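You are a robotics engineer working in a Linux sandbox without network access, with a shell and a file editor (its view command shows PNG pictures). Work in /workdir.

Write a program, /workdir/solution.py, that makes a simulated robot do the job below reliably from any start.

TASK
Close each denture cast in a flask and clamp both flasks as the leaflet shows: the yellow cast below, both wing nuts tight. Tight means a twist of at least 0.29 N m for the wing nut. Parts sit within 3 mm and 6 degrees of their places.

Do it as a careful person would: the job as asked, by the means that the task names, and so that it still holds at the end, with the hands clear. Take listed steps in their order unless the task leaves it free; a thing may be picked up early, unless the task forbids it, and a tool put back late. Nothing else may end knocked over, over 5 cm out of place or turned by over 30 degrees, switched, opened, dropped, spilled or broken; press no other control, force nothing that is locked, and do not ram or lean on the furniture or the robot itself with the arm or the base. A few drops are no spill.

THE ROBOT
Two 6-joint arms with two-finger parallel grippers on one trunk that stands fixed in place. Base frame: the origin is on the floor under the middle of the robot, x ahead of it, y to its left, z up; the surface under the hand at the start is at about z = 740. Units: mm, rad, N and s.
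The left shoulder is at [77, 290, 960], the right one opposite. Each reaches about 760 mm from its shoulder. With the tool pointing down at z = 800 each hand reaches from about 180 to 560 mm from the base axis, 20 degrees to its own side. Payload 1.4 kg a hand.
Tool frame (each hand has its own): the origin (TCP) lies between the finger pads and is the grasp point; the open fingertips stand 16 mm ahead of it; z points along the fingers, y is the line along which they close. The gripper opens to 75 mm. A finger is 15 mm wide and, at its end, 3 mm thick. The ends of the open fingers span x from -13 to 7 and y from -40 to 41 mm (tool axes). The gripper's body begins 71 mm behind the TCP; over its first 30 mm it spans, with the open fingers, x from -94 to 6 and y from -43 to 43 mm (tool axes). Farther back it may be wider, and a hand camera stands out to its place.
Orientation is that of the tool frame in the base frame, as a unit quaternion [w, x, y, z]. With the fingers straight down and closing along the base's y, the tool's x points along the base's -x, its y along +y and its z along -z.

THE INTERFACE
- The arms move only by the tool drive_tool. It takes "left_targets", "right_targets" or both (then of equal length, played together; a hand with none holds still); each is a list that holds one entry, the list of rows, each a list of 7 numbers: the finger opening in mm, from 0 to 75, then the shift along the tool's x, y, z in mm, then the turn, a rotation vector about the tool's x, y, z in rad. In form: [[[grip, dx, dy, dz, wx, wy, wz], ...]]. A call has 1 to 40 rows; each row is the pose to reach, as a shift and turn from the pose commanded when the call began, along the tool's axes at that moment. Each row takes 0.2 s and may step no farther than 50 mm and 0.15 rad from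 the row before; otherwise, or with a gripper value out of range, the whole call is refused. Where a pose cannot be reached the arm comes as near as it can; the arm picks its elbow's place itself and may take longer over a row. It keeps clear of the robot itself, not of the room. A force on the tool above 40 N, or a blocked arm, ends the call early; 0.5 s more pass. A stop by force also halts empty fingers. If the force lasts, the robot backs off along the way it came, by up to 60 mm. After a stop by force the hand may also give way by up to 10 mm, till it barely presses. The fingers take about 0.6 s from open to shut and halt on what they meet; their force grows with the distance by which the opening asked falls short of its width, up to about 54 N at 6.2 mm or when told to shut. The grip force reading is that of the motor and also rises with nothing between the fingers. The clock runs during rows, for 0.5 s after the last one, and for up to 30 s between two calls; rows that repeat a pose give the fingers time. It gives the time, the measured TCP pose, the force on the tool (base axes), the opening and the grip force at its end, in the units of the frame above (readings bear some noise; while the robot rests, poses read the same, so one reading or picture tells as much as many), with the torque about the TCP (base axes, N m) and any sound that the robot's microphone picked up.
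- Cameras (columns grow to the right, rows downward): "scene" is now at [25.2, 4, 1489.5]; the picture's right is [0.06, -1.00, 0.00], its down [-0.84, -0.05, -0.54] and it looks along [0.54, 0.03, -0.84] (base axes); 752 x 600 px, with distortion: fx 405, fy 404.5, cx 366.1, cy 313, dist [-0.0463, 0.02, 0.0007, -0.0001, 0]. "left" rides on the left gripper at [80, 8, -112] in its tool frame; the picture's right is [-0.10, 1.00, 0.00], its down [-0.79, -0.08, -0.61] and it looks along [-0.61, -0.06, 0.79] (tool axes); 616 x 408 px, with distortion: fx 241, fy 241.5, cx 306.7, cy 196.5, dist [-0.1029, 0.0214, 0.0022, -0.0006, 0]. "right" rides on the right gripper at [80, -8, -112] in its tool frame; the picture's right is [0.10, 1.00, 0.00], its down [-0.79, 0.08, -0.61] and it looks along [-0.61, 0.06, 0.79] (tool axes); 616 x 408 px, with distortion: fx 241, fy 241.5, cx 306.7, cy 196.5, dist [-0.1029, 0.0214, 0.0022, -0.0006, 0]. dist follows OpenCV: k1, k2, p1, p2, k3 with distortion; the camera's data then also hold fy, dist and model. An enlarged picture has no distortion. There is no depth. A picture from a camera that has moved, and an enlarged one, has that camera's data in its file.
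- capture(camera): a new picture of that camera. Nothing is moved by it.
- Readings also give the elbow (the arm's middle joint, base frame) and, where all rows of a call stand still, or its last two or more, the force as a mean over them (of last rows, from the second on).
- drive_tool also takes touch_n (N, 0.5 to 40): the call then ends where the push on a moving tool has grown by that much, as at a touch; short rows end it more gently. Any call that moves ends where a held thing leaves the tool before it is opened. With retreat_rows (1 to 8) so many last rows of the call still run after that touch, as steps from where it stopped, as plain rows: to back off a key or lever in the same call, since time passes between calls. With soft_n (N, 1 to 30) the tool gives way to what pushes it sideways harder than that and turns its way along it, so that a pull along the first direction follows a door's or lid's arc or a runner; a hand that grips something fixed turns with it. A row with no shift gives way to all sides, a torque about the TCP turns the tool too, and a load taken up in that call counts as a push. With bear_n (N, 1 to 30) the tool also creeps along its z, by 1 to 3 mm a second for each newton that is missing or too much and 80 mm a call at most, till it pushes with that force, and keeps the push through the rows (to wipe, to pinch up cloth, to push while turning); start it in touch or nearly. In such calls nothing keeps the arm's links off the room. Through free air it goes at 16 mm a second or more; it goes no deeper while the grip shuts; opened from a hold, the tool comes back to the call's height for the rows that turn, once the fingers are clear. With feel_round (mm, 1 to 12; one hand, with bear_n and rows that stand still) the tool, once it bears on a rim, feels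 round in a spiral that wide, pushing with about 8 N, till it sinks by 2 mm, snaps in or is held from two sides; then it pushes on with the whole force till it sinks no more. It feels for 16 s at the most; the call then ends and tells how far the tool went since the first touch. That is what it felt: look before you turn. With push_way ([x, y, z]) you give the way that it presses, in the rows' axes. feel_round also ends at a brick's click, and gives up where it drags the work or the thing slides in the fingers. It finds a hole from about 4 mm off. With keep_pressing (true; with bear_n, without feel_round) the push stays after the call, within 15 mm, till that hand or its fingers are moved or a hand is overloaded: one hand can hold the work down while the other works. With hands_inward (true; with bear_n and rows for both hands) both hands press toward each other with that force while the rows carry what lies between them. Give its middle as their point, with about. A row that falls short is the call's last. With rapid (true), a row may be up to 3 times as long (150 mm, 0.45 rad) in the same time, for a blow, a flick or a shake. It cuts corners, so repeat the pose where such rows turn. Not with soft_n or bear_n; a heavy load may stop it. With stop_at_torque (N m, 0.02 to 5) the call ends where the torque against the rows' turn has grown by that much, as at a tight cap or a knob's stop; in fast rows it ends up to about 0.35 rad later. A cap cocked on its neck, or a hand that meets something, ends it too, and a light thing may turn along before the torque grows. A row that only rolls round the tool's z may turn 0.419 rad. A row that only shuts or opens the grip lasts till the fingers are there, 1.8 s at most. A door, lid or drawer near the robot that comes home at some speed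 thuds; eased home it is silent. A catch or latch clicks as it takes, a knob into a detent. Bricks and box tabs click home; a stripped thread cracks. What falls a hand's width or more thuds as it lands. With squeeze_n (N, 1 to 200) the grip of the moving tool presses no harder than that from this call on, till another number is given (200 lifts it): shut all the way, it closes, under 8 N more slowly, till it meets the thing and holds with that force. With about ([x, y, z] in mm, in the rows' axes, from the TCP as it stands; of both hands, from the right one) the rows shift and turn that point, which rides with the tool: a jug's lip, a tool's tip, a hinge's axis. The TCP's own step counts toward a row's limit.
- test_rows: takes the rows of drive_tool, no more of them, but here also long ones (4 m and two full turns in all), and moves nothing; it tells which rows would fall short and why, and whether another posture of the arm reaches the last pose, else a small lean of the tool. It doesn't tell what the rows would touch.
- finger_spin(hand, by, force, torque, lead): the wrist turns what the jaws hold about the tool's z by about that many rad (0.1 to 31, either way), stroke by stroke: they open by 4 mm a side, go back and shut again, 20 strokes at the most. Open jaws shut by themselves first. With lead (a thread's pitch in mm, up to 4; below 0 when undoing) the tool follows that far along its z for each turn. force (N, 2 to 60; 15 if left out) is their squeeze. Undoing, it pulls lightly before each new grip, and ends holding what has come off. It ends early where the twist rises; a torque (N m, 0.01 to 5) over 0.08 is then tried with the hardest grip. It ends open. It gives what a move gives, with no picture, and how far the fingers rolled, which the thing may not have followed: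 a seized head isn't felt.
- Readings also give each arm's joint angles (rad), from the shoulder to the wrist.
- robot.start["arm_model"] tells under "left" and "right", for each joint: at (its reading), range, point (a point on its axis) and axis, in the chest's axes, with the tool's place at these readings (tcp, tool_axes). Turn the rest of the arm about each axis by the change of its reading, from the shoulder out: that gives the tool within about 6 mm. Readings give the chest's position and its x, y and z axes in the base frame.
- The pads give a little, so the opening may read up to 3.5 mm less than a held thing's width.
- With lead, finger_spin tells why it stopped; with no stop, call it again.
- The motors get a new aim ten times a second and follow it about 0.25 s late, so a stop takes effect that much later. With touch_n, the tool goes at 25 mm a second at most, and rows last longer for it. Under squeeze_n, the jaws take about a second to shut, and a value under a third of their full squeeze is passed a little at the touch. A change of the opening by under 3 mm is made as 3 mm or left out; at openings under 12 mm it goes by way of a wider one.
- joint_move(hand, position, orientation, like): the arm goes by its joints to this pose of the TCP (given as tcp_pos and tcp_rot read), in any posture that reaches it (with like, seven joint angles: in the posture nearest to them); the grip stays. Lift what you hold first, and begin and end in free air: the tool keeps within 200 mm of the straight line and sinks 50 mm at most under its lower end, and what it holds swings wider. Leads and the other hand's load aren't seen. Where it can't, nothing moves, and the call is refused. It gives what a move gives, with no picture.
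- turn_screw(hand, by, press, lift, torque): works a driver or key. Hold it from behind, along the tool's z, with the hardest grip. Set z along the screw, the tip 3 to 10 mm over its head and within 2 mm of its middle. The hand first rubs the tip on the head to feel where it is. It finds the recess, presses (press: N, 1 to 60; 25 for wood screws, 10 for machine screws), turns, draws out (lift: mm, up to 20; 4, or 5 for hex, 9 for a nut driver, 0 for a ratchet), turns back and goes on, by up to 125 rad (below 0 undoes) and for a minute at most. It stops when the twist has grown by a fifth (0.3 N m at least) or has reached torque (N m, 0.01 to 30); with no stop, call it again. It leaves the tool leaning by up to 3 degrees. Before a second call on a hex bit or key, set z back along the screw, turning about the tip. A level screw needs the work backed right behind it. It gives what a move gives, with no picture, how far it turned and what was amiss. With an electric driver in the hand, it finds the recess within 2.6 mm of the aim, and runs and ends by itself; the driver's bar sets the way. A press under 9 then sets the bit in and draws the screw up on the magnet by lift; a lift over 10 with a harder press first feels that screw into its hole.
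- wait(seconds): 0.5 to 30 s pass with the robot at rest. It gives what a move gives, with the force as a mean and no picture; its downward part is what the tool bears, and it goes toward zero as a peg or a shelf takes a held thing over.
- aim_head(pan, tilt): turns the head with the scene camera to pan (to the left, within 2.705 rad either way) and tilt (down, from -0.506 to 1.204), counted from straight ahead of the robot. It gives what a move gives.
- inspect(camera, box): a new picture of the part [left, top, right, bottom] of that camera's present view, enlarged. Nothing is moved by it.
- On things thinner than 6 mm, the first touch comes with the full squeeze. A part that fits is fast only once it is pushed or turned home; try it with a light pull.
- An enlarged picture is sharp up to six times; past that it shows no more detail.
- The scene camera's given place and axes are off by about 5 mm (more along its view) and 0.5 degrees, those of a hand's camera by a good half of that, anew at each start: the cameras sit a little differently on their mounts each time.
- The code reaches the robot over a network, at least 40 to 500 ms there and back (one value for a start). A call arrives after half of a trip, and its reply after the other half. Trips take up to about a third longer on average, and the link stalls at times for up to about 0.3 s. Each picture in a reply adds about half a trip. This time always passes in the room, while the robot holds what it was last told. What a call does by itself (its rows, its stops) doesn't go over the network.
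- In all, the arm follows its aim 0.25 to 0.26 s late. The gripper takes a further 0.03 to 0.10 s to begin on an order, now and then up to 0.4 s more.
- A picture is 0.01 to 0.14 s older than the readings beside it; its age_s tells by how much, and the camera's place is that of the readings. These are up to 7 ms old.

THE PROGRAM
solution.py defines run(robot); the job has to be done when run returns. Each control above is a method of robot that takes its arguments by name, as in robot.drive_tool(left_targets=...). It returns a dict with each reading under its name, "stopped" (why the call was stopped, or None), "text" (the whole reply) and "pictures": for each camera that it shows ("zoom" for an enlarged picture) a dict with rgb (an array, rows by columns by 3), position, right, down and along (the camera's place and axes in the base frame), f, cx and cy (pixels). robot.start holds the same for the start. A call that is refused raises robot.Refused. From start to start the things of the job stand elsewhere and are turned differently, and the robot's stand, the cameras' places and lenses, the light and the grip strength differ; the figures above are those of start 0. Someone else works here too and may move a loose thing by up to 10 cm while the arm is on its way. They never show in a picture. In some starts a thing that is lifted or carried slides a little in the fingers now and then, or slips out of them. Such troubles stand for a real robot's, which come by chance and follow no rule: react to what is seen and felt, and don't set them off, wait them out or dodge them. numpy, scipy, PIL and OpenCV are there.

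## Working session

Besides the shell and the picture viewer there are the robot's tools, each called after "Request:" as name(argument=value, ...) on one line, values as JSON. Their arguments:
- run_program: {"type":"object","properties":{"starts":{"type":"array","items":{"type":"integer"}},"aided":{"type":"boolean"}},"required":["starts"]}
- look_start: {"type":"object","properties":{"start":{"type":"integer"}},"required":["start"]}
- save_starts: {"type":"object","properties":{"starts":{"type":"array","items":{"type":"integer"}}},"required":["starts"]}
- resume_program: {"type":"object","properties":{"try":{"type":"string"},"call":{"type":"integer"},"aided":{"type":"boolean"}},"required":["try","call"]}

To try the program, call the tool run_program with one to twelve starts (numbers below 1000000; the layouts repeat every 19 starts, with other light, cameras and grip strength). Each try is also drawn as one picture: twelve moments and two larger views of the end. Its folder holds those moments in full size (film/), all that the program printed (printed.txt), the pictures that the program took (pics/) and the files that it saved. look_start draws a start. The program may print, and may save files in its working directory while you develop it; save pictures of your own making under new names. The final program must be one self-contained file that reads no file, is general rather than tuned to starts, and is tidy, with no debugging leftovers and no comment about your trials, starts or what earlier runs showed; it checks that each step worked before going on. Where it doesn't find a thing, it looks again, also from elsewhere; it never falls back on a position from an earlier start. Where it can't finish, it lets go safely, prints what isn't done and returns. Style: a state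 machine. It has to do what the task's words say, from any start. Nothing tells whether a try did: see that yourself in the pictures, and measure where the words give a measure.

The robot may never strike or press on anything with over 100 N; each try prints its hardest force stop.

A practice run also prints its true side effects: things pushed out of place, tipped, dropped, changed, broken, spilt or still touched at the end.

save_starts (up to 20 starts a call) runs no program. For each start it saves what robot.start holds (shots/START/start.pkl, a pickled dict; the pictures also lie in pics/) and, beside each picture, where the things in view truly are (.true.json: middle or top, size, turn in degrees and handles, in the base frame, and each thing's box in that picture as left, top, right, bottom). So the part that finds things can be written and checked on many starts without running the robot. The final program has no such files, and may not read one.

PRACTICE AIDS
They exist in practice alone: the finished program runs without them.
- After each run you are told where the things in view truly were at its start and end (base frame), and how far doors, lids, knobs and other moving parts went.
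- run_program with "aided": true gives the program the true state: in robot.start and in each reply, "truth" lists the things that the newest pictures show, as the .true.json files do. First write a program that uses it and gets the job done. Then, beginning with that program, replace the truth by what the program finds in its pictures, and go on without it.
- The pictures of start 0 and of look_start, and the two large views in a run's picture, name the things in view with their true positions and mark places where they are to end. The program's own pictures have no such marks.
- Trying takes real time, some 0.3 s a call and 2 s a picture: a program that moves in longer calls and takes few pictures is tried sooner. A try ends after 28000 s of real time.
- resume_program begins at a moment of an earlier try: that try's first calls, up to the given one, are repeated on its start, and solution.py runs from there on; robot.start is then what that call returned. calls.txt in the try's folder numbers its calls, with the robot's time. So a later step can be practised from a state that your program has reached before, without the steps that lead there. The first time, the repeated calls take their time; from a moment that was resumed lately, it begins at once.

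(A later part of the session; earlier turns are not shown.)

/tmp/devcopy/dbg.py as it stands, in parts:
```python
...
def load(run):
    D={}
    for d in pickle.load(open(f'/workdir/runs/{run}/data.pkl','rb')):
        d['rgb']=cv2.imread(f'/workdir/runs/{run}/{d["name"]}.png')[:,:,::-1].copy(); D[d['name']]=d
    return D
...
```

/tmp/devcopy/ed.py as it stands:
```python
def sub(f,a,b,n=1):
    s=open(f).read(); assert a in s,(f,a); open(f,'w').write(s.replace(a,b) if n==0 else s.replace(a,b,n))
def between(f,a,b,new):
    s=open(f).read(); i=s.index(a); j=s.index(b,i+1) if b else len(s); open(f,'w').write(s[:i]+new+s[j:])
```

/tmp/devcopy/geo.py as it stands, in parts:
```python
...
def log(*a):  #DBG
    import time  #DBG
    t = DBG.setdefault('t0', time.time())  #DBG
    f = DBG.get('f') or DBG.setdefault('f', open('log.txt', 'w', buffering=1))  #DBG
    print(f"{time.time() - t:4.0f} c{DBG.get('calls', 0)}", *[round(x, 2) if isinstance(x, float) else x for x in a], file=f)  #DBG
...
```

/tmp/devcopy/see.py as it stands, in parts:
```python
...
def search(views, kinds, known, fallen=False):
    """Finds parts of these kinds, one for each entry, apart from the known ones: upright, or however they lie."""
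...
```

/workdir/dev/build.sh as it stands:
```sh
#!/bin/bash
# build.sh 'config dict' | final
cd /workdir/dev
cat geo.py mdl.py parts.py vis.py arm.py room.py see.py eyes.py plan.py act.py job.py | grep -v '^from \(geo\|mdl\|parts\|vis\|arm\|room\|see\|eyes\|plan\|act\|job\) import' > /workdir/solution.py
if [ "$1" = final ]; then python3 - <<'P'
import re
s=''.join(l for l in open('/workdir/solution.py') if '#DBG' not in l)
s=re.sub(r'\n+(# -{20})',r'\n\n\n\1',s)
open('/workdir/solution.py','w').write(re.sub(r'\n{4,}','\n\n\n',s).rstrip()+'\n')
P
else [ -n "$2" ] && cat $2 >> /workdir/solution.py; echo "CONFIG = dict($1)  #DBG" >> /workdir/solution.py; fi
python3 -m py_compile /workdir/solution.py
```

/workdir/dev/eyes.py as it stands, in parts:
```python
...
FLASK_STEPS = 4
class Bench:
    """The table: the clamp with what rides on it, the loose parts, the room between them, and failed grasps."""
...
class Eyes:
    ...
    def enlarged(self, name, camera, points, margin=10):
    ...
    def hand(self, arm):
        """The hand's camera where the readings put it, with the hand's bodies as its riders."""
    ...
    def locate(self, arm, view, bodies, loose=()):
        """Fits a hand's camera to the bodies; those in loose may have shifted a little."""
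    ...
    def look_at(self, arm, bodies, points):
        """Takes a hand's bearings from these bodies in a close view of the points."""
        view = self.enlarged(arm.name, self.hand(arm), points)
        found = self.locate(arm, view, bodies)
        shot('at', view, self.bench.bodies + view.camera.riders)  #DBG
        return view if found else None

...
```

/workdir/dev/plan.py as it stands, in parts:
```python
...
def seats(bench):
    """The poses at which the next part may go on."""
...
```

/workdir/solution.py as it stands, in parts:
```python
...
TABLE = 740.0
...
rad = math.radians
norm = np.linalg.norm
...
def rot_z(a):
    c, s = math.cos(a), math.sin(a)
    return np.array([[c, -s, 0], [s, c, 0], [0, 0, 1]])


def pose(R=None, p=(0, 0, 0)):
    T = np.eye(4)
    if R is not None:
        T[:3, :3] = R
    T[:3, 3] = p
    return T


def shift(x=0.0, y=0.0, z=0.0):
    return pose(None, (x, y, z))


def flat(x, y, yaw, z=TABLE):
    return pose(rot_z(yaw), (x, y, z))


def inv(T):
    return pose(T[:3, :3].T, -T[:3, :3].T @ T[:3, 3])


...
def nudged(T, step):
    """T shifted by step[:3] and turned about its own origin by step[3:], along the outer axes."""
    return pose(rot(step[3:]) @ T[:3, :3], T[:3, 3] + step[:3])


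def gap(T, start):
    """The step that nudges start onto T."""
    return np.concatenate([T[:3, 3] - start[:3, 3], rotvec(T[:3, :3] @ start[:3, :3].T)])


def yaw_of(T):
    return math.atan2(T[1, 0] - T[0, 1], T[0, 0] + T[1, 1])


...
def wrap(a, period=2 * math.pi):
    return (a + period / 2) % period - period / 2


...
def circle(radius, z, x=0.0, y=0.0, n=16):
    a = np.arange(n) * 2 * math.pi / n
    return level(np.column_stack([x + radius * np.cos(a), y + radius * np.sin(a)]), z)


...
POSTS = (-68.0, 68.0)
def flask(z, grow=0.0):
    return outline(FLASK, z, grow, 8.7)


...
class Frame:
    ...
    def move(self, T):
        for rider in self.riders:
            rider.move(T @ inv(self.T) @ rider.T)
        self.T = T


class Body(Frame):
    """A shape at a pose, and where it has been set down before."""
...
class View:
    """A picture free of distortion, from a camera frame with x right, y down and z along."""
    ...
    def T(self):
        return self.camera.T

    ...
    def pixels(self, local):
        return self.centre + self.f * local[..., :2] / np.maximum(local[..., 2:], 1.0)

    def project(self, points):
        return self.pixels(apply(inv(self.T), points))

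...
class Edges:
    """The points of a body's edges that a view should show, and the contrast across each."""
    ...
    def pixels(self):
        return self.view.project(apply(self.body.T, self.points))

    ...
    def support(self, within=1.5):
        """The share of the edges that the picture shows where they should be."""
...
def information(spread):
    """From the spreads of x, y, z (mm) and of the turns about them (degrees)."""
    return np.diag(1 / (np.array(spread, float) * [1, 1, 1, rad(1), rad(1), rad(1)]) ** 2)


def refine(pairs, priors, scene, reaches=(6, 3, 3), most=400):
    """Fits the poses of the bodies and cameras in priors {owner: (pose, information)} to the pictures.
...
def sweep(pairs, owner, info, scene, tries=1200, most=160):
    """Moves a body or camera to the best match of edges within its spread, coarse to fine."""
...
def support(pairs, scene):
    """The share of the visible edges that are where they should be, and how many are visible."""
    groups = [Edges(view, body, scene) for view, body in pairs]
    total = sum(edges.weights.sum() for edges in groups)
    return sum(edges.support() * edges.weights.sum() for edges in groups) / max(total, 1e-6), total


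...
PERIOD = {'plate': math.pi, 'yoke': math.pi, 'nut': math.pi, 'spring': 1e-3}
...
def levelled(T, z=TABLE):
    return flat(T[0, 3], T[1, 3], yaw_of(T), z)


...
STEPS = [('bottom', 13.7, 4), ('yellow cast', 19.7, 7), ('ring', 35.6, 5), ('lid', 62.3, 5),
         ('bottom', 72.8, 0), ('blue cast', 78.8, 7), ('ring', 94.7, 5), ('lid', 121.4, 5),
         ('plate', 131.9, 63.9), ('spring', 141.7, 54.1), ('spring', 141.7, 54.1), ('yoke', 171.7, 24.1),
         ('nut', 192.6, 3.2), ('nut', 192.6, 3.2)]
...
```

View /workdir/m1.png

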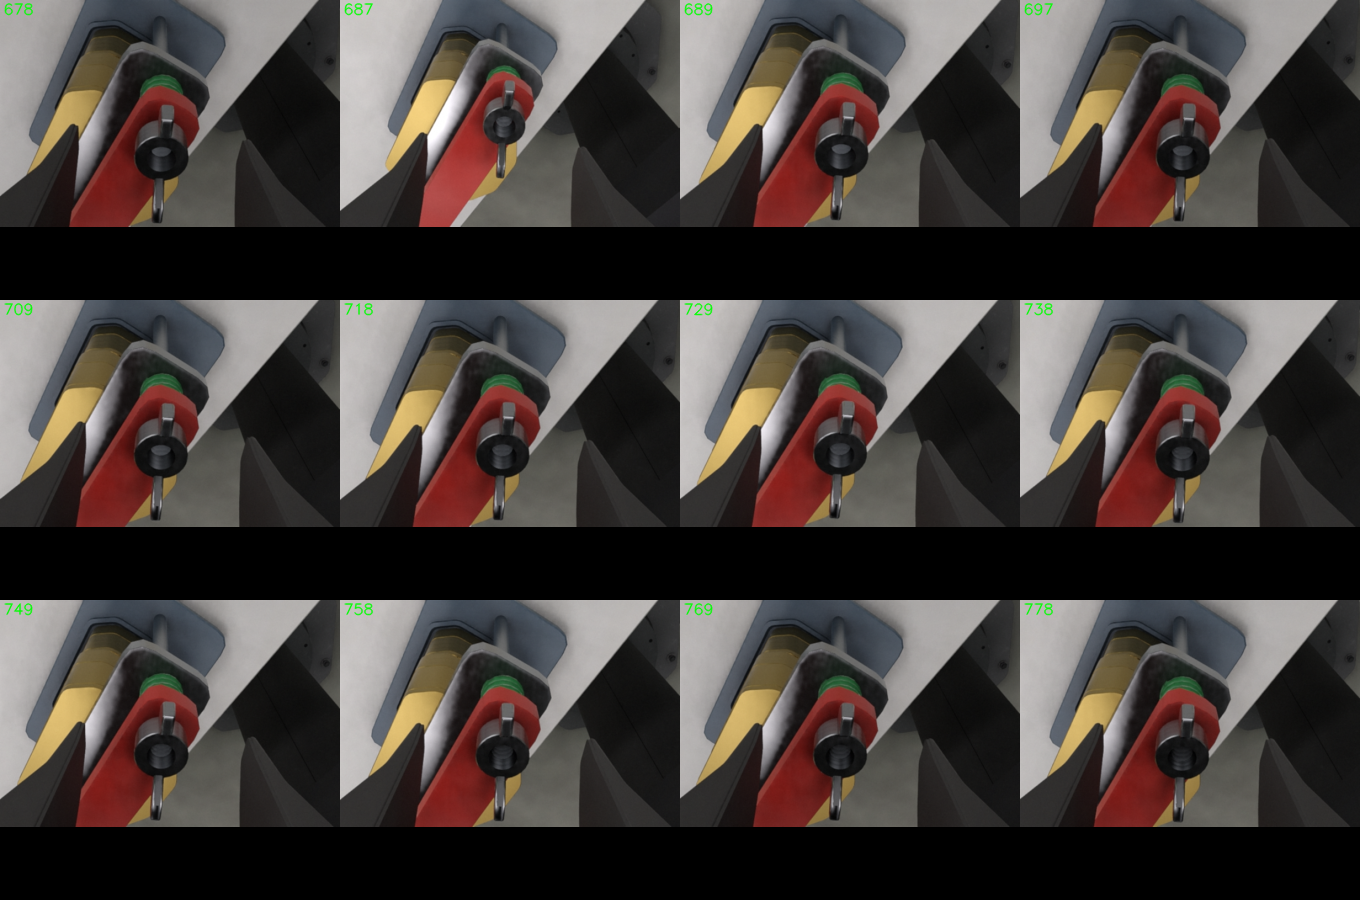

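```bash
cd /workdir; cat > dev/t45.py <<'P'
import sys; sys.path.insert(0,'/workdir')
import json, cv2, numpy as np, math
from solution import *
d='/workdir/runs/047_start114/pics/'
C=flat(344.5,-15,rad(-88))
def stack():
    bodies=[Body('clamp',C)]; k=0
    for kind,h,_ in STEPS[:12]:
        x=0
        if kind=='spring': x=POSTS[k]; k+=1
        bodies.append(Body(kind,C@shift(x,0,h)))
    return bodies
tiles=[]
for n in (678,687,689,697,709,718,729,738,749,758,769,778,788,797):
    c=json.load(open(d+f'{n}_zoom.json')); c['rgb']=cv2.imread(d+f'{n}_zoom.png')[...,::-1]
    view=View(c); S=stack(); cam=view.camera; T0=cam.T
    pairs=[(view,b) for b in S]; best=(0,None)
    for sp in (4,8,14):
        cam.move(T0)
        info=information((sp,sp,sp,sp/4,sp/4,sp/4))
        sweep(pairs,cam,info,S,4000,240); refine(pairs,{cam:(T0,info/2)},S,(6,4,3,2),300)
        s=support(pairs,S)[0]
        if s>best[0]: best=(s,cam.T)
    cam.move(best[1])
    res=[]
    for z in (186,189,192):
      for yaw in np.radians(range(0,180,15)):
        nut=Body('nut',C@shift(68,0,z)@pose(rot_z(yaw))); T=nut.T; info=information((0.8,0.8,0.8,0.5,0.5,7))/4
        sweep([(view,nut)],nut,info,S); refine([(view,nut)],{nut:(T,info)},S,(4,3,2))
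        res.append((support([(view,nut)],S)[0],nut))
    res.sort(key=lambda r:-r[0]); s,nut=res[0]
    print(n,'stack %.2f'%best[0],'nut %.2f'%s,(inv(C)@nut.T)[:3,3].round(1),round(math.degrees(yaw_of(nut.T))%180),'others',[(round(a,2),round(math.degrees(yaw_of(b.T))%180)) for a,b in res if abs(wrap(yaw_of(b.T)-yaw_of(nut.T),math.pi))>0.3][:2],flush=True)
    im=c['rgb'][...,::-1].copy(); e=Edges(view,nut,S); e.support()
    for p,q,o in zip(e.pixels(),e.quality,e.offset):
        cv2.circle(im,tuple(int(v) for v in p),1,(0,255,0) if q*math.exp(-.5*(o/1.5)**2)>.4 else (0,0,255),-1)
    m=view.project(nut.middle).astype(int); im=cv2.copyMakeBorder(im,170,170,170,170,0)[m[1]:m[1]+340,m[0]:m[0]+340]; tiles.append(im)
cv2.imwrite('/workdir/m1.png',np.vstack([np.hstack(tiles[i:i+4]) for i in (0,4)]))
P
python3 dev/t45.py
```

```text
678 stack 0.30 nut 0.74 [ 67.6   0.7 189.8] 118 others [(np.float64(0.35), 5), (np.float64(0.34), 4)]
687 stack 0.46 nut 0.85 [ 70.8   0.9 191.1] 118 others [(np.float64(0.45), 156), (np.float64(0.45), 93)]
689 stack 0.37 nut 0.77 [ 68.9   0.5 189.5] 118 others [(np.float64(0.39), 96), (np.float64(0.38), 163)]
697 stack 0.36 nut 0.77 [ 68.9   0.5 188.8] 118 others [(np.float64(0.38), 179), (np.float64(0.37), 4)]
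709 stack 0.30 nut 0.79 [ 69.7   1.4 191.5] 118 others [(np.float64(0.39), 177), (np.float64(0.38), 27)]
718 stack 0.36 nut 0.78 [ 66.4   0.7 189. ] 118 others [(np.float64(0.38), 177), (np.float64(0.37), 157)]
729 stack 0.35 nut 0.81 [ 66.5   0.9 189.3] 118 others [(np.float64(0.42), 141), (np.float64(0.39), 164)]
738 stack 0.29 nut 0.73 [ 65.5  -1.8 191.3] 118 others [(np.float64(0.36), 91), (np.float64(0.35), 157)]
749 stack 0.34 nut 0.80 [ 66.7   1.  188.7] 118 others [(np.float64(0.39), 162), (np.float64(0.38), 26)]
758 stack 0.39 nut 0.73 [ 62.7  -2.1 187.7] 118 others [(np.float64(0.37), 158), (np.float64(0.35), 23)]
769 stack 0.45 nut 0.79 [ 65.2   0.9 189.4] 119 others [(np.float64(0.41), 165), (np.float64(0.39), 28)]
778 stack 0.33 nut 0.73 [ 66.2   0.7 187.1] 118 others [(np.float64(0.36), 31), (np.float64(0.34), 10)]
788 stack 0.34 nut 0.75 [ 66.1   0.7 186.9] 122 others [(np.float64(0.34), 16), (np.float64(0.34), 93)]
797 stack 0.32 nut 0.74 [ 66.    0.8 186.5] 124 others [(np.float64(0.34), 92), (np.float64(0.34), 161)]
```

View /workdir/m1.png

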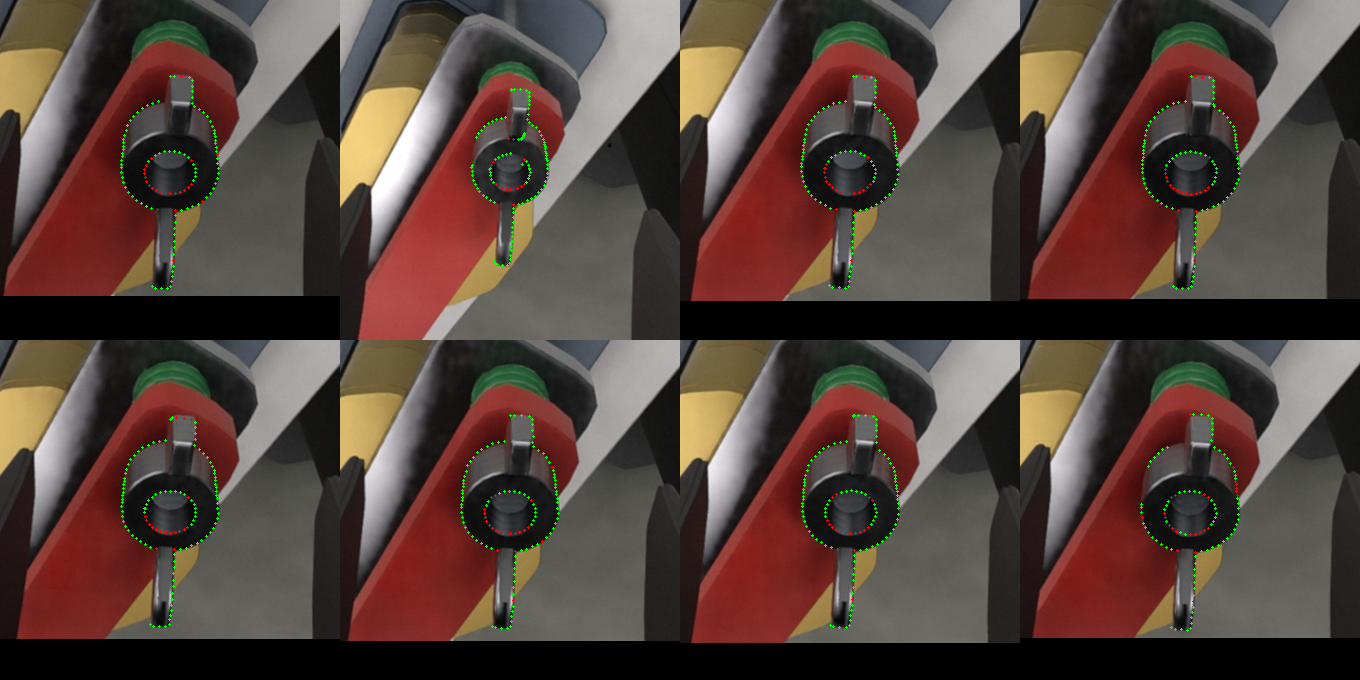

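```bash
cd /workdir; for r in 03 04; do grep -h -o 'the [a-z ]* has slipped out of the hand' runs/${r}?_start*/printed.txt; done | sort | uniq -c; echo; grep -l 'the nut has slipped' runs/*/printed.txt; echo; for r in 039 040 041 047; do echo $r $(ls -d runs/${r}_* | wc -l); grep -h -E '^ *[0-9.]* *(take|put_on|set_down|check|wind|thread|survey|pull|rake|leave|choose|recover|scout|put_aside): ' runs/${r}_start*/printed.txt | sed -E 's/^[ 0-9.]*//; s/row [0-9]+ \([a-z]+ hand\)//' | cut -c1-70 | sort | uniq -c | sort -rn; done; ls -d runs/0[23]* | sed 's/_.*//' | uniq -c | tr '\n' ' '
```

```text
      1 the blue cast has slipped out of the hand
     10 the bottom has slipped out of the hand
     11 the lid has slipped out of the hand
      1 the nut has slipped out of the hand
      3 the plate has slipped out of the hand
      1 the ring has slipped out of the hand
      1 the spring has slipped out of the hand
      2 the yoke has slipped out of the hand

runs/041_start92/printed.txt

039 12
     22 wind: the fingers did not close on the nut
     15 take: the yellow cast is not well in the hand
      9 put_on: the yellow cast does not go on
      6 wind: stopped in : the held thing left the tool; the commanded pose is
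      3 set_down: stopped in : the held thing left the tool; the commanded pos
      3 put_on: the yellow cast or its seat does not show
      2 take: stopped in : the held thing left the tool; the commanded pose is
      2 put_on: stopped in : the held thing left the tool; the commanded pose 
      1 wind: the nut does not show on its post
      1 wind: stopped in : the torque grew by the amount asked; the commanded 
      1 wind: stopped in : the force on the tool passed its limit at 40 N (the
      1 take: the yellow cast is not where it was
      1 take: the ring is not where it was
      1 take: the plate has been moved
      1 take: the nut is not well in the hand
      1 take: the bottom is not where it was
      1 survey: the arm fell short
      1 set_down: stopped in : the arm was blocked; the commanded pose is now 
      1 put_on: the bottom does not go on
040 12
     11 set_down: no clear way for the arm
      8 take: the plate has been moved
      3 put_on: stopped in : the held thing left the tool; the commanded pose 
      2 take: the plate is not well in the hand
      1 wind: stopped in : the torque grew by the amount asked; the commanded 
      1 take: the spring is not well in the hand
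      1 take: the spring has been moved
      1 take: the plate is not where it was
      1 take: stopped in : the held thing left the tool; the commanded pose is
      1 check: the bottom sits badly
041 12
     16 put_on: the lid or its seat does not show
     11 put_on: the lid does not go on
      7 put_on: stopped in : the held thing left the tool; the commanded pose 
      5 put_on: the spring does not go on
      4 take: stopped in : the held thing left the tool; the commanded pose is
      2 take: the spring has been moved
      1 take: the spring is not where it was
      1 take: the spring is not well in the hand
      1 take: the plate is not where it was
      1 take: the plate is not well in the hand
      1 take: the lid has been moved
      1 take: the bottom is not where it was
      1 take: the blue cast is not where it was
      1 put_on: the spring or its seat does not show
047 12
      5 wind: the nut does not show on its post
      2 take: the nut is not where it was
      2 put_on: stopped in : the held thing left the tool; the commanded pose 
      1 take: the yellow cast is not where it was
      1 take: the spring is not where it was
      1 take: the ring is not where it was
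      1 take: the plate is not where it was
      1 take: the bottom is not where it was
      1 survey: the arm fell short
      1 set_down: stopped in : the held thing left the tool; the commanded pos
      1 runs/020       1 runs/021       1 runs/022       1 runs/023       1 runs/024       1 runs/025       6 runs/026       8 runs/027       1 runs/028       1 runs/029       1 runs/030       1 runs/031       1 runs/032      12 runs/033       1 runs/034       1 runs/035       1 runs/036       1 runs/037       1 runs/038      12 runs/039 
```

```bash
cd /workdir/dev; grep -n -A22 'def see_nut' act.py; grep -n -A16 '^def seats' plan.py; grep -n -A16 'def review_upper_flask' eyes.py; df -h /workdir | tail -1
```

```text
367:    def see_nut(self, screw):
368-        """Finds how a nut on its post stands and how far it has come down."""
369-        arm, nut = screw.arm, screw.nut
370-        points = np.vstack([around_hand(arm, nut), apply(nut.T, block(-35, 35, -35, 35, -25, 0))])
371-        view = self.eyes.look_at(arm, [body for body in self.bench.stack if body is not nut], points)
372-        expected = nut.T
373-        for turn in np.radians([0, 30, -30, 60, -60, 90]) if view else []:
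374-            nut.move(expected @ pose(rot_z(turn)))
375-            if self.eyes.fit_part(view, nut, information((0.8, 0.8, 0.8, 0.5, 0.5, 7)), (1, 2), 0.5, 0.44):
376-                break
377-        else:
378-            nut.move(expected)
379-            raise Trouble('the nut does not show on its post')
380-        nut.move(levelled(nut.T, nut.T[2, 3]))
381-        log('nut', nut.T[:3, 3], math.degrees(yaw_of(nut.T)), truth_near(nut.middle))  #DBG
382-
383-    def regrip(self, screw):
384-        """Takes a nut on its post between the wings, as early in the stroke as they allow."""
385-        arm = screw.arm
386-        arm.grip = NUT_OPENING
387-        if norm(arm.tool()[:3, 3] - screw.grip(0)[:3, 3]) > 10:
388-            self.park(self.other(arm))
389-            screw.start_over()
159:def seats(bench):
160-    """The poses at which the next part may go on."""
161-    placed = bench.clamp.riders
162-    kind, height, _ = STEPS[len(placed)]
163-    if kind in ('spring', 'nut'):
164-        posts = [bench.clamp.T @ shift(x, 0, height) for x in POSTS]
165-        yaws = np.arange(0, 2 * math.pi, rad(15 if kind == 'nut' else 45))
166-        return [post @ pose(rot_z(yaw)) for post in posts for yaw in yaws
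167-                if not any(other.kind == kind and norm(other.T[:2, 3] - post[:2, 3]) < 30 for other in placed)]
168-    below = bench.clamp if kind in ('bottom', 'plate', 'yoke') else [part for part in placed if part.kind != kind
169-                                                                     and not part.kind.endswith('cast')][-1]
170-    return [levelled(below.T, TABLE + height) @ pose(rot_z(yaw)) for yaw in np.arange(0, 6, PERIOD.get(kind, 7))]
171-
172-
173-def seating(bench, move, cloud):
174-    """The move carried on to the best of the seats."""
175-    kind, _, entry = STEPS[len(bench.clamp.riders)]
115:    def review_upper_flask(self, view):
116-        """Nothing guides the upper flask: if it is off its place, its parts count as loose again."""
117-        clamp = self.bench.clamp
118-        flask = Frame(clamp.riders[FLASK_STEPS].T, clamp.riders[FLASK_STEPS:])
119-        before = flask.T
120-        self.fit_part(view, flask, information((1, 1, 0.01, 0.005, 0.005, 1)), (2, 7, 18), 0.55, 0.4)
121-        miss = gap(flask.T, clamp.T)
122-        log('upper flask', deg(miss), deg(gap(flask.T, before)))  #DBG
123-        if norm(miss[:2]) < 3 and abs(miss[5]) < rad(5.5):
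124-            flask.move(before)
125-        else:
126-            print('the upper flask has been pushed aside')
127-            del clamp.riders[FLASK_STEPS:]
128-            self.bench.loose += flask.riders
129-
130-    def hand(self, arm):
131-        """The hand's camera where the readings put it, with the hand's bodies as its riders."""
/dev/vda        252G   13G   69G  16% /
```

```bash
cd /workdir; grep -n "log(" dev/act.py | cut -c1-200 | sed -n 1,30p; for s in 89 90 91; do echo == $s; grep -E 'left |sits|check|placed|on clamp' runs/041_start$s/printed.txt | head -14 | cut -c1-170; done
```

```text
117:        log('SCOUT', spot, move and (move.arm.name, move.goal[:3, 3]))  #DBG
136:        log('at grasp', deg(miss))  #DBG
155:        log('gripped', part.kind, arm.opening, 'of', grasp.width, 'force', DBG['reply'][arm.name + '_finger_force'])  #DBG
217:            log('line up', deg(along_arc @ miss), 'step', step * 1000)  #DBG
248:            log('sink', float(height), float(sunk), deg(gap(arm.tool() @ arm.hold, seat)), arm.force)  #DBG
263:            log('lowered', deg(self.miss_of(part, arm.tool() @ arm.hold, seat)), arm.force)  #DBG
265:            log('seen   ', deg(miss), truth_near(part.middle))  #DBG
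291:        log('SITS', part.kind, deg(miss), part.T[:3, 3], truth_near(part.middle))  #DBG
342:        log('turn', round(math.degrees(end)), (arm.q - path[-1]) * 1000, arm.force, arm.torque * 100, arm.opening)  #DBG
359:        log('pull', arm.tool()[2, 3] - low, arm.force)  #DBG
381:        log('nut', nut.T[:3, 3], math.degrees(yaw_of(nut.T)), truth_near(nut.middle))  #DBG
407:        log('regrip', arm.opening, deg(gap(arm.tool(), screw.grip(screw.heading))))  #DBG
419:        log('wound', round(math.degrees(first - screw.heading)), 'twist', float(screw.twist), 'height', float(screw.height()))  #DBG
452:            log('posts', [arm.opening for arm in self.arms])  #DBG
475:            log('dragged', deg(miss), [arm.force for arm in self.arms])  #DBG
== 89
put_on: stopped in row 9 (right hand): the held thing left the tool; the commanded pose is now the measured one
== 90
== 91
```

```bash
cd /workdir; grep -h SITS runs/041_start90/printed.txt | cut -c1-150; python3 - <<'P'
import re,glob,numpy as np
rows=[]
for f in sorted(glob.glob('/workdir/runs/04[01]_start*/printed.txt')):
    L=[l for l in open(f) if 'SITS' in l]
    v=[]
    for l in L:
        kind=re.search(r'SITS ([a-z ]+?) \[',l).group(1)
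        nums=[float(x) for x in re.findall(r'-?\d+\.?\d*(?:e-?\d+)?',l.split('SITS')[1])]
        v.append((kind,nums[:6],nums[6:9]))
    kinds=[k for k,_,_ in v][:8]
    if kinds==['bottom','yellow cast','ring','lid','bottom','blue cast','ring','lid']:
        rows.append([[-m[0],-m[1],-m[5]] for _,m,_ in v[:8]])
R=np.array(rows); print(len(R))
for k,n in enumerate(['bottom','cast','ring','lid']*2): print(n,R[:,k].mean(0).round(2),R[:,k].std(0).round(2))
lid=R[:,0]+R[:,2]+R[:,3]; print('lower lid vs clamp',lid.mean(0).round(2),lid.std(0).round(2))
d=R[:,4]-lid; print('upper bottom vs lower lid',d.mean(0).round(2),d.std(0).round(2),np.sort(np.hypot(d[:,0],d[:,1])).round(1))
P
```

```text
0Traceback (most recent call last):
  File "<stdin>", line 14, in <module>
IndexError: too many indices for array: array is 1-dimensional, but 2 were indexed
```

```bash
cd /workdir; wc runs/041_start90/printed.txt; ls runs/041_start90 | head -30 | tr '\n' ' '; cat lg.sh
```

```text
 1 10 54 runs/041_start90/printed.txt
calls.txt ck103_leave.pkl ck106_check.pkl ck107_choose.pkl ck107_take.pkl ck118_set_down.pkl ck125_choose.pkl ck125_take.pkl ck135_put_on.pkl ck145_leave.pkl ck148_check.pkl ck149_choose.pkl ck149_take.pkl ck162_set_down.pkl ck170_choose.pkl ck170_take.pkl ck178_put_on.pkl ck17_set_down.pkl ck188_leave.pkl ck191_check.pkl ck192_choose.pkl ck192_take.pkl ck203_put_on.pkl ck221_leave.pkl ck224_check.pkl ck225_choose.pkl ck225_take.pkl ck235_set_down.pkl ck243_choose.pkl ck243_take.pkl #!/bin/bash
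# lg.sh run [pattern to drop]
grep -v "  shot\|locate . w1 f[0-9]* share 0.[5-9]\|held s1 share 0.[6-9]\|^.\{5,10\} clamp \|STATE choose${2:+\|$2}" /workdir/runs/$1/log.txt | sed 's/np.float64//g; s/array//g; s/robot time/t/; s/  */ /g; s/\[ /[/g' | cut -c1-190; tail -n 8 /workdir/runs/$1/printed.txt
```

```bash
cd /workdir; grep -h SITS runs/041_start90/log.txt | head -4 | cut -c1-150; python3 - <<'P'
import re,glob,numpy as np
rows=[]
for f in sorted(glob.glob('/workdir/runs/04[01]_start*/log.txt')):
    L=[l for l in open(f) if 'SITS' in l]
    v=[]
    for l in L:
        kind=re.search(r'SITS ([a-z ]+?) \[',l).group(1)
        nums=[float(x) for x in re.findall(r'-?\d+\.?\d*(?:e-?\d+)?',l.split('SITS')[1])]
        v.append((kind,nums[:6],nums[6:9]))
    kinds=[k for k,_,_ in v][:8]
    if kinds==['bottom','yellow cast','ring','lid','bottom','blue cast','ring','lid']:
        rows.append([[-m[0],-m[1],-m[5]] for _,m,_ in v[:8]])
R=np.array(rows); print(len(R))
for k,n in enumerate(['bottom','cast','ring','lid']*2): print(n,R[:,k].mean(0).round(2),R[:,k].std(0).round(2))
lid=R[:,0]+R[:,2]+R[:,3]; print('lower lid vs clamp',lid.mean(0).round(2),lid.std(0).round(2))
d=R[:,4]-lid; print('upper bottom vs lower lid',d.mean(0).round(2),d.std(0).round(2),np.sort(np.hypot(d[:,0],d[:,1])).round(1))
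print('upper bottom vs clamp',np.sort(np.hypot(R[:,4,0],R[:,4,1])).round(1))
P
```

```text
 367 c107 SITS bottom [ 0.7 -0.8 -0.4  0.0 -0.3  0.1] [341.2 -13.4 754.1] None
 474 c149 SITS yellow cast [ 0.7  0.6 -0.6  0.5 -0.8 -0.0] [340.4 -14.0 760.3] None
 596 c192 SITS ring [-0.1  0.0  0.4  0.2  0.0 -0.9] [341.2 -13.4 775.2] None
 683 c225 SITS lid [ 0.7  0.3 -0.6  0.1 -0.4  0.0] [340.5 -13.7 802.9] None
22
bottom [-0.72  0.54  0.07] [0.34 0.41 0.16]
cast [-0.43 -0.33  0.  ] [0.31 0.3  0.26]
ring [-0.03  0.21  0.13] [0.25 0.21 0.27]
lid [-0.88 -0.47 -0.02] [0.23 0.21 0.27]
bottom [0.14 0.09 0.15] [0.45 0.52 0.26]
cast [-0.52 -0.33 -0.  ] [0.3  0.27 0.3 ]
ring [0.06 0.17 0.25] [0.17 0.3  0.68]
lid [-0.67 -0.13  0.05] [0.27 0.21 0.25]
lower lid vs clamp [-1.63  0.28  0.18] [0.42 0.42 0.39]
upper bottom vs lower lid [ 1.76 -0.19 -0.03] [0.58 0.58 0.45] [0.9 1.2 1.2 1.3 1.3 1.5 1.6 1.7 1.7 1.7 1.8 1.8 1.9 1.9 2.1 2.2 2.4 2.4
 2.5 2.5 2.7 2.9]
upper bottom vs clamp [0.2 0.2 0.3 0.3 0.3 0.3 0.5 0.5 0.5 0.5 0.5 0.6 0.6 0.8 0.8 0.8 0.8 0.9
 0.9 1.  1.1 1.4]
```

```bash
cd /workdir; python3 - <<'P'
import re,glob,numpy as np
lo,up=[],[]
for f in sorted(glob.glob('/workdir/runs/04[01]_start*/log.txt')):
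    last=None;k=0
    for l in open(f):
        if ' seen  ' in l: last=[float(x) for x in re.findall(r'-?\d+\.?\d*',l.split('seen')[1])][:6]
        if 'SITS bottom' in l:
            m=[float(x) for x in re.findall(r'-?\d+\.?\d*',l.split('SITS')[1])]
            (lo if m[8]<780 else up).append((round(float(np.hypot(*last[:2])),1),round(float(np.hypot(*m[:2])),1)))
print('lower (held, free)',sorted(lo)); print('upper',sorted(up))
P
cd dev; grep -n -B1 -A8 'def pile' eyes.py; grep -n -A6 '^def near_seat' act.py; cat ed.py
```

```text
lower (held, free) [(0.4, 0.1), (0.5, 0.3), (0.6, 0.6), (0.7, 0.5), (0.9, 0.8), (1.2, 1.1), (1.2, 1.2), (1.3, 1.2), (1.4, 1.1), (1.6, 0.7), (1.6, 0.9), (1.6, 1.1), (1.6, 1.3), (1.7, 1.0), (1.7, 1.4), (1.8, 1.1), (1.8, 1.1), (1.8, 1.1), (1.9, 1.1), (2.0, 1.3), (2.1, 0.6), (2.1, 1.2), (2.1, 1.2), (2.2, 1.3)]
upper [(0.0, 0.3), (0.1, 0.3), (0.2, 0.2), (0.3, 0.5), (0.4, 0.3), (0.4, 0.5), (0.5, 0.2), (0.5, 0.8), (0.5, 0.8), (0.6, 0.3), (0.6, 0.5), (0.6, 0.5), (0.6, 0.6), (0.7, 0.6), (0.8, 0.5), (0.8, 0.8), (0.8, 1.0), (0.9, 0.8), (0.9, 0.9), (1.0, 0.9), (1.1, 1.4), (1.2, 1.1), (1.3, 1.1), (1.8, 1.9), (2.4, 4.2)]
29-
30:    def pile(self):
31-        """The loose parts that lie high on the clamp, from the lowest up."""
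32-        return sorted((part for part in self.loose if part.T[2, 3] > TABLE + 65), key=lambda part: part.T[2, 3])
33-
34-    def missing(self):
35-        kinds = ['clamp'] + [kind for kind, _, _ in STEPS]
36-        for body in self.bodies:
37-            kinds.remove(body.kind)
38-        return kinds
481:def near_seat(part, miss):
482-    if part.kind == 'spring':
483-        return norm(miss[:2]) < 5 and abs(miss[2]) < 7
484-    return norm(miss[:2]) < 2.6 and abs(miss[2]) < 2.6 and norm(miss[3:]) < rad(4)
485-
486-
487-def around_hand(arm, part):
def sub(f,a,b,n=1):
    s=open(f).read(); assert a in s,(f,a); open(f,'w').write(s.replace(a,b) if n==0 else s.replace(a,b,n))
def between(f,a,b,new):
    s=open(f).read(); i=s.index(a); j=s.index(b,i+1) if b else len(s); open(f,'w').write(s[:i]+new+s[j:])
```

```bash
cd /workdir/dev; python3 - <<'P'
from ed import *
sub('eyes.py','''    def missing(self):
''','''    def flask_place(self):
        """Where a flask goes: the upper one midway between the clamp's middle and that of the lid below."""
        below = self.stack[FLASK_STEPS] if len(self.stack) > FLASK_STEPS else self.clamp
        return nudged(self.clamp.T, gap(below.T, self.clamp.T) / 2)

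    def missing(self):
''')
sub('eyes.py','miss = gap(flask.T, clamp.T)','miss = gap(flask.T, self.bench.flask_place())')
between('plan.py',"    below = bench.clamp if kind in ('bottom', 'plate', 'yoke')","\n\ndef seating",'''    if kind == 'bottom':
        below = bench.flask_place()
    elif kind in ('plate', 'yoke'):
        below = bench.clamp.T
    else:
        below = [part.T for part in placed if part.kind != kind and not part.kind.endswith('cast')][-1]
    return [levelled(below, TABLE + height) @ pose(rot_z(yaw)) for yaw in np.arange(0, 6, PERIOD.get(kind, 7))]
''')
sub('act.py','''        view = self.eyes.look_at(arm, [body for body in self.bench.stack if body is not nut], points)
        expected = nut.T
        for turn in np.radians([0, 30, -30, 60, -60, 90]) if view else []:
''','''        view = self.eyes.enlarged(arm.name, self.eyes.hand(arm), points)
        self.eyes.locate(arm, view, [body for body in self.bench.stack if body is not nut])
        expected = nut.T
        for turn in np.radians([0, 30, -30, 60, -60, 90]):
''')
sub('act.py','''    return norm(miss[:2]) < 2.6 and abs(miss[2])''','''    unguided = part.kind == 'bottom' and part.T[2, 3] > TABLE + 50
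    return norm(miss[:2]) < (2.0 if unguided else 2.6) and abs(miss[2])''')
P
./build.sh final; diff bak8/final_a.txt /workdir/solution.py; awk 'length>120' /workdir/solution.py | wc -l
cd /workdir; python3 - <<'P'
from solution import *
b=Bench(); b.clamp=Body('clamp',flat(345,-15,rad(-88)))
k=0
for i,(kind,h,_) in enumerate(STEPS):
    S=seats(b); print(kind,len(S),S[0][:3,3].round(2),round(math.degrees(yaw_of(S[0])),1))
    b.clamp.riders.append(Body(kind,shift(x=-0.5)@S[0]))
P
```

```text
1377a1378,1382
>     def flask_place(self):
>         """Where a flask goes: the upper one midway between the clamp's middle and that of the lid below."""
>         below = self.stack[FLASK_STEPS] if len(self.stack) > FLASK_STEPS else self.clamp
>         return nudged(self.clamp.T, gap(below.T, self.clamp.T) / 2)
> 
1463c1468
<         miss = gap(flask.T, clamp.T)
---
>         miss = gap(flask.T, self.bench.flask_place())
1751,1753c1756,1762
<     below = bench.clamp if kind in ('bottom', 'plate', 'yoke') else [part for part in placed if part.kind != kind
<                                                                      and not part.kind.endswith('cast')][-1]
<     return [levelled(below.T, TABLE + height) @ pose(rot_z(yaw)) for yaw in np.arange(0, 6, PERIOD.get(kind, 7))]
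---
>     if kind == 'bottom':
>         below = bench.flask_place()
>     elif kind in ('plate', 'yoke'):
>         below = bench.clamp.T
>     else:
>         below = [part.T for part in placed if part.kind != kind and not part.kind.endswith('cast')][-1]
>     return [levelled(below, TABLE + height) @ pose(rot_z(yaw)) for yaw in np.arange(0, 6, PERIOD.get(kind, 7))]
2335c2344,2345
<         view = self.eyes.look_at(arm, [body for body in self.bench.stack if body is not nut], points)
---
>         view = self.eyes.enlarged(arm.name, self.eyes.hand(arm), points)
>         self.eyes.locate(arm, view, [body for body in self.bench.stack if body is not nut])
2337c2347
<         for turn in np.radians([0, 30, -30, 60, -60, 90]) if view else []:
---
>         for turn in np.radians([0, 30, -30, 60, -60, 90]):
2442c2452,2453
<     return norm(miss[:2]) < 2.6 and abs(miss[2]) < 2.6 and norm(miss[3:]) < rad(4)
---
>     unguided = part.kind == 'bottom' and part.T[2, 3] > TABLE + 50
>     return norm(miss[:2]) < (2.0 if unguided else 2.6) and abs(miss[2]) < 2.6 and norm(miss[3:]) < rad(4)
0
bottom 1 [345.  -15.  753.7] -88.0
yellow cast 1 [344.5 -15.  759.7] -88.0
ring 1 [344.5 -15.  775.6] -88.0
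lid 1 [344.  -15.  802.3] -88.0
bottom 1 [344.25 -15.   812.8 ] -88.0
blue cast 1 [343.75 -15.   818.8 ] -88.0
ring 1 [343.75 -15.   834.7 ] -88.0
lid 1 [343.25 -15.   861.4 ] -88.0
plate 2 [345.  -15.  871.9] -88.0
spring 16 [342.63  52.96 881.7 ] -88.0
spring 8 [347.37 -82.96 881.7 ] -88.0
yoke 2 [345.  -15.  911.7] -88.0
nut 48 [342.63  52.96 932.6 ] -88.0
nut 24 [347.37 -82.96 932.6 ] -88.0
```

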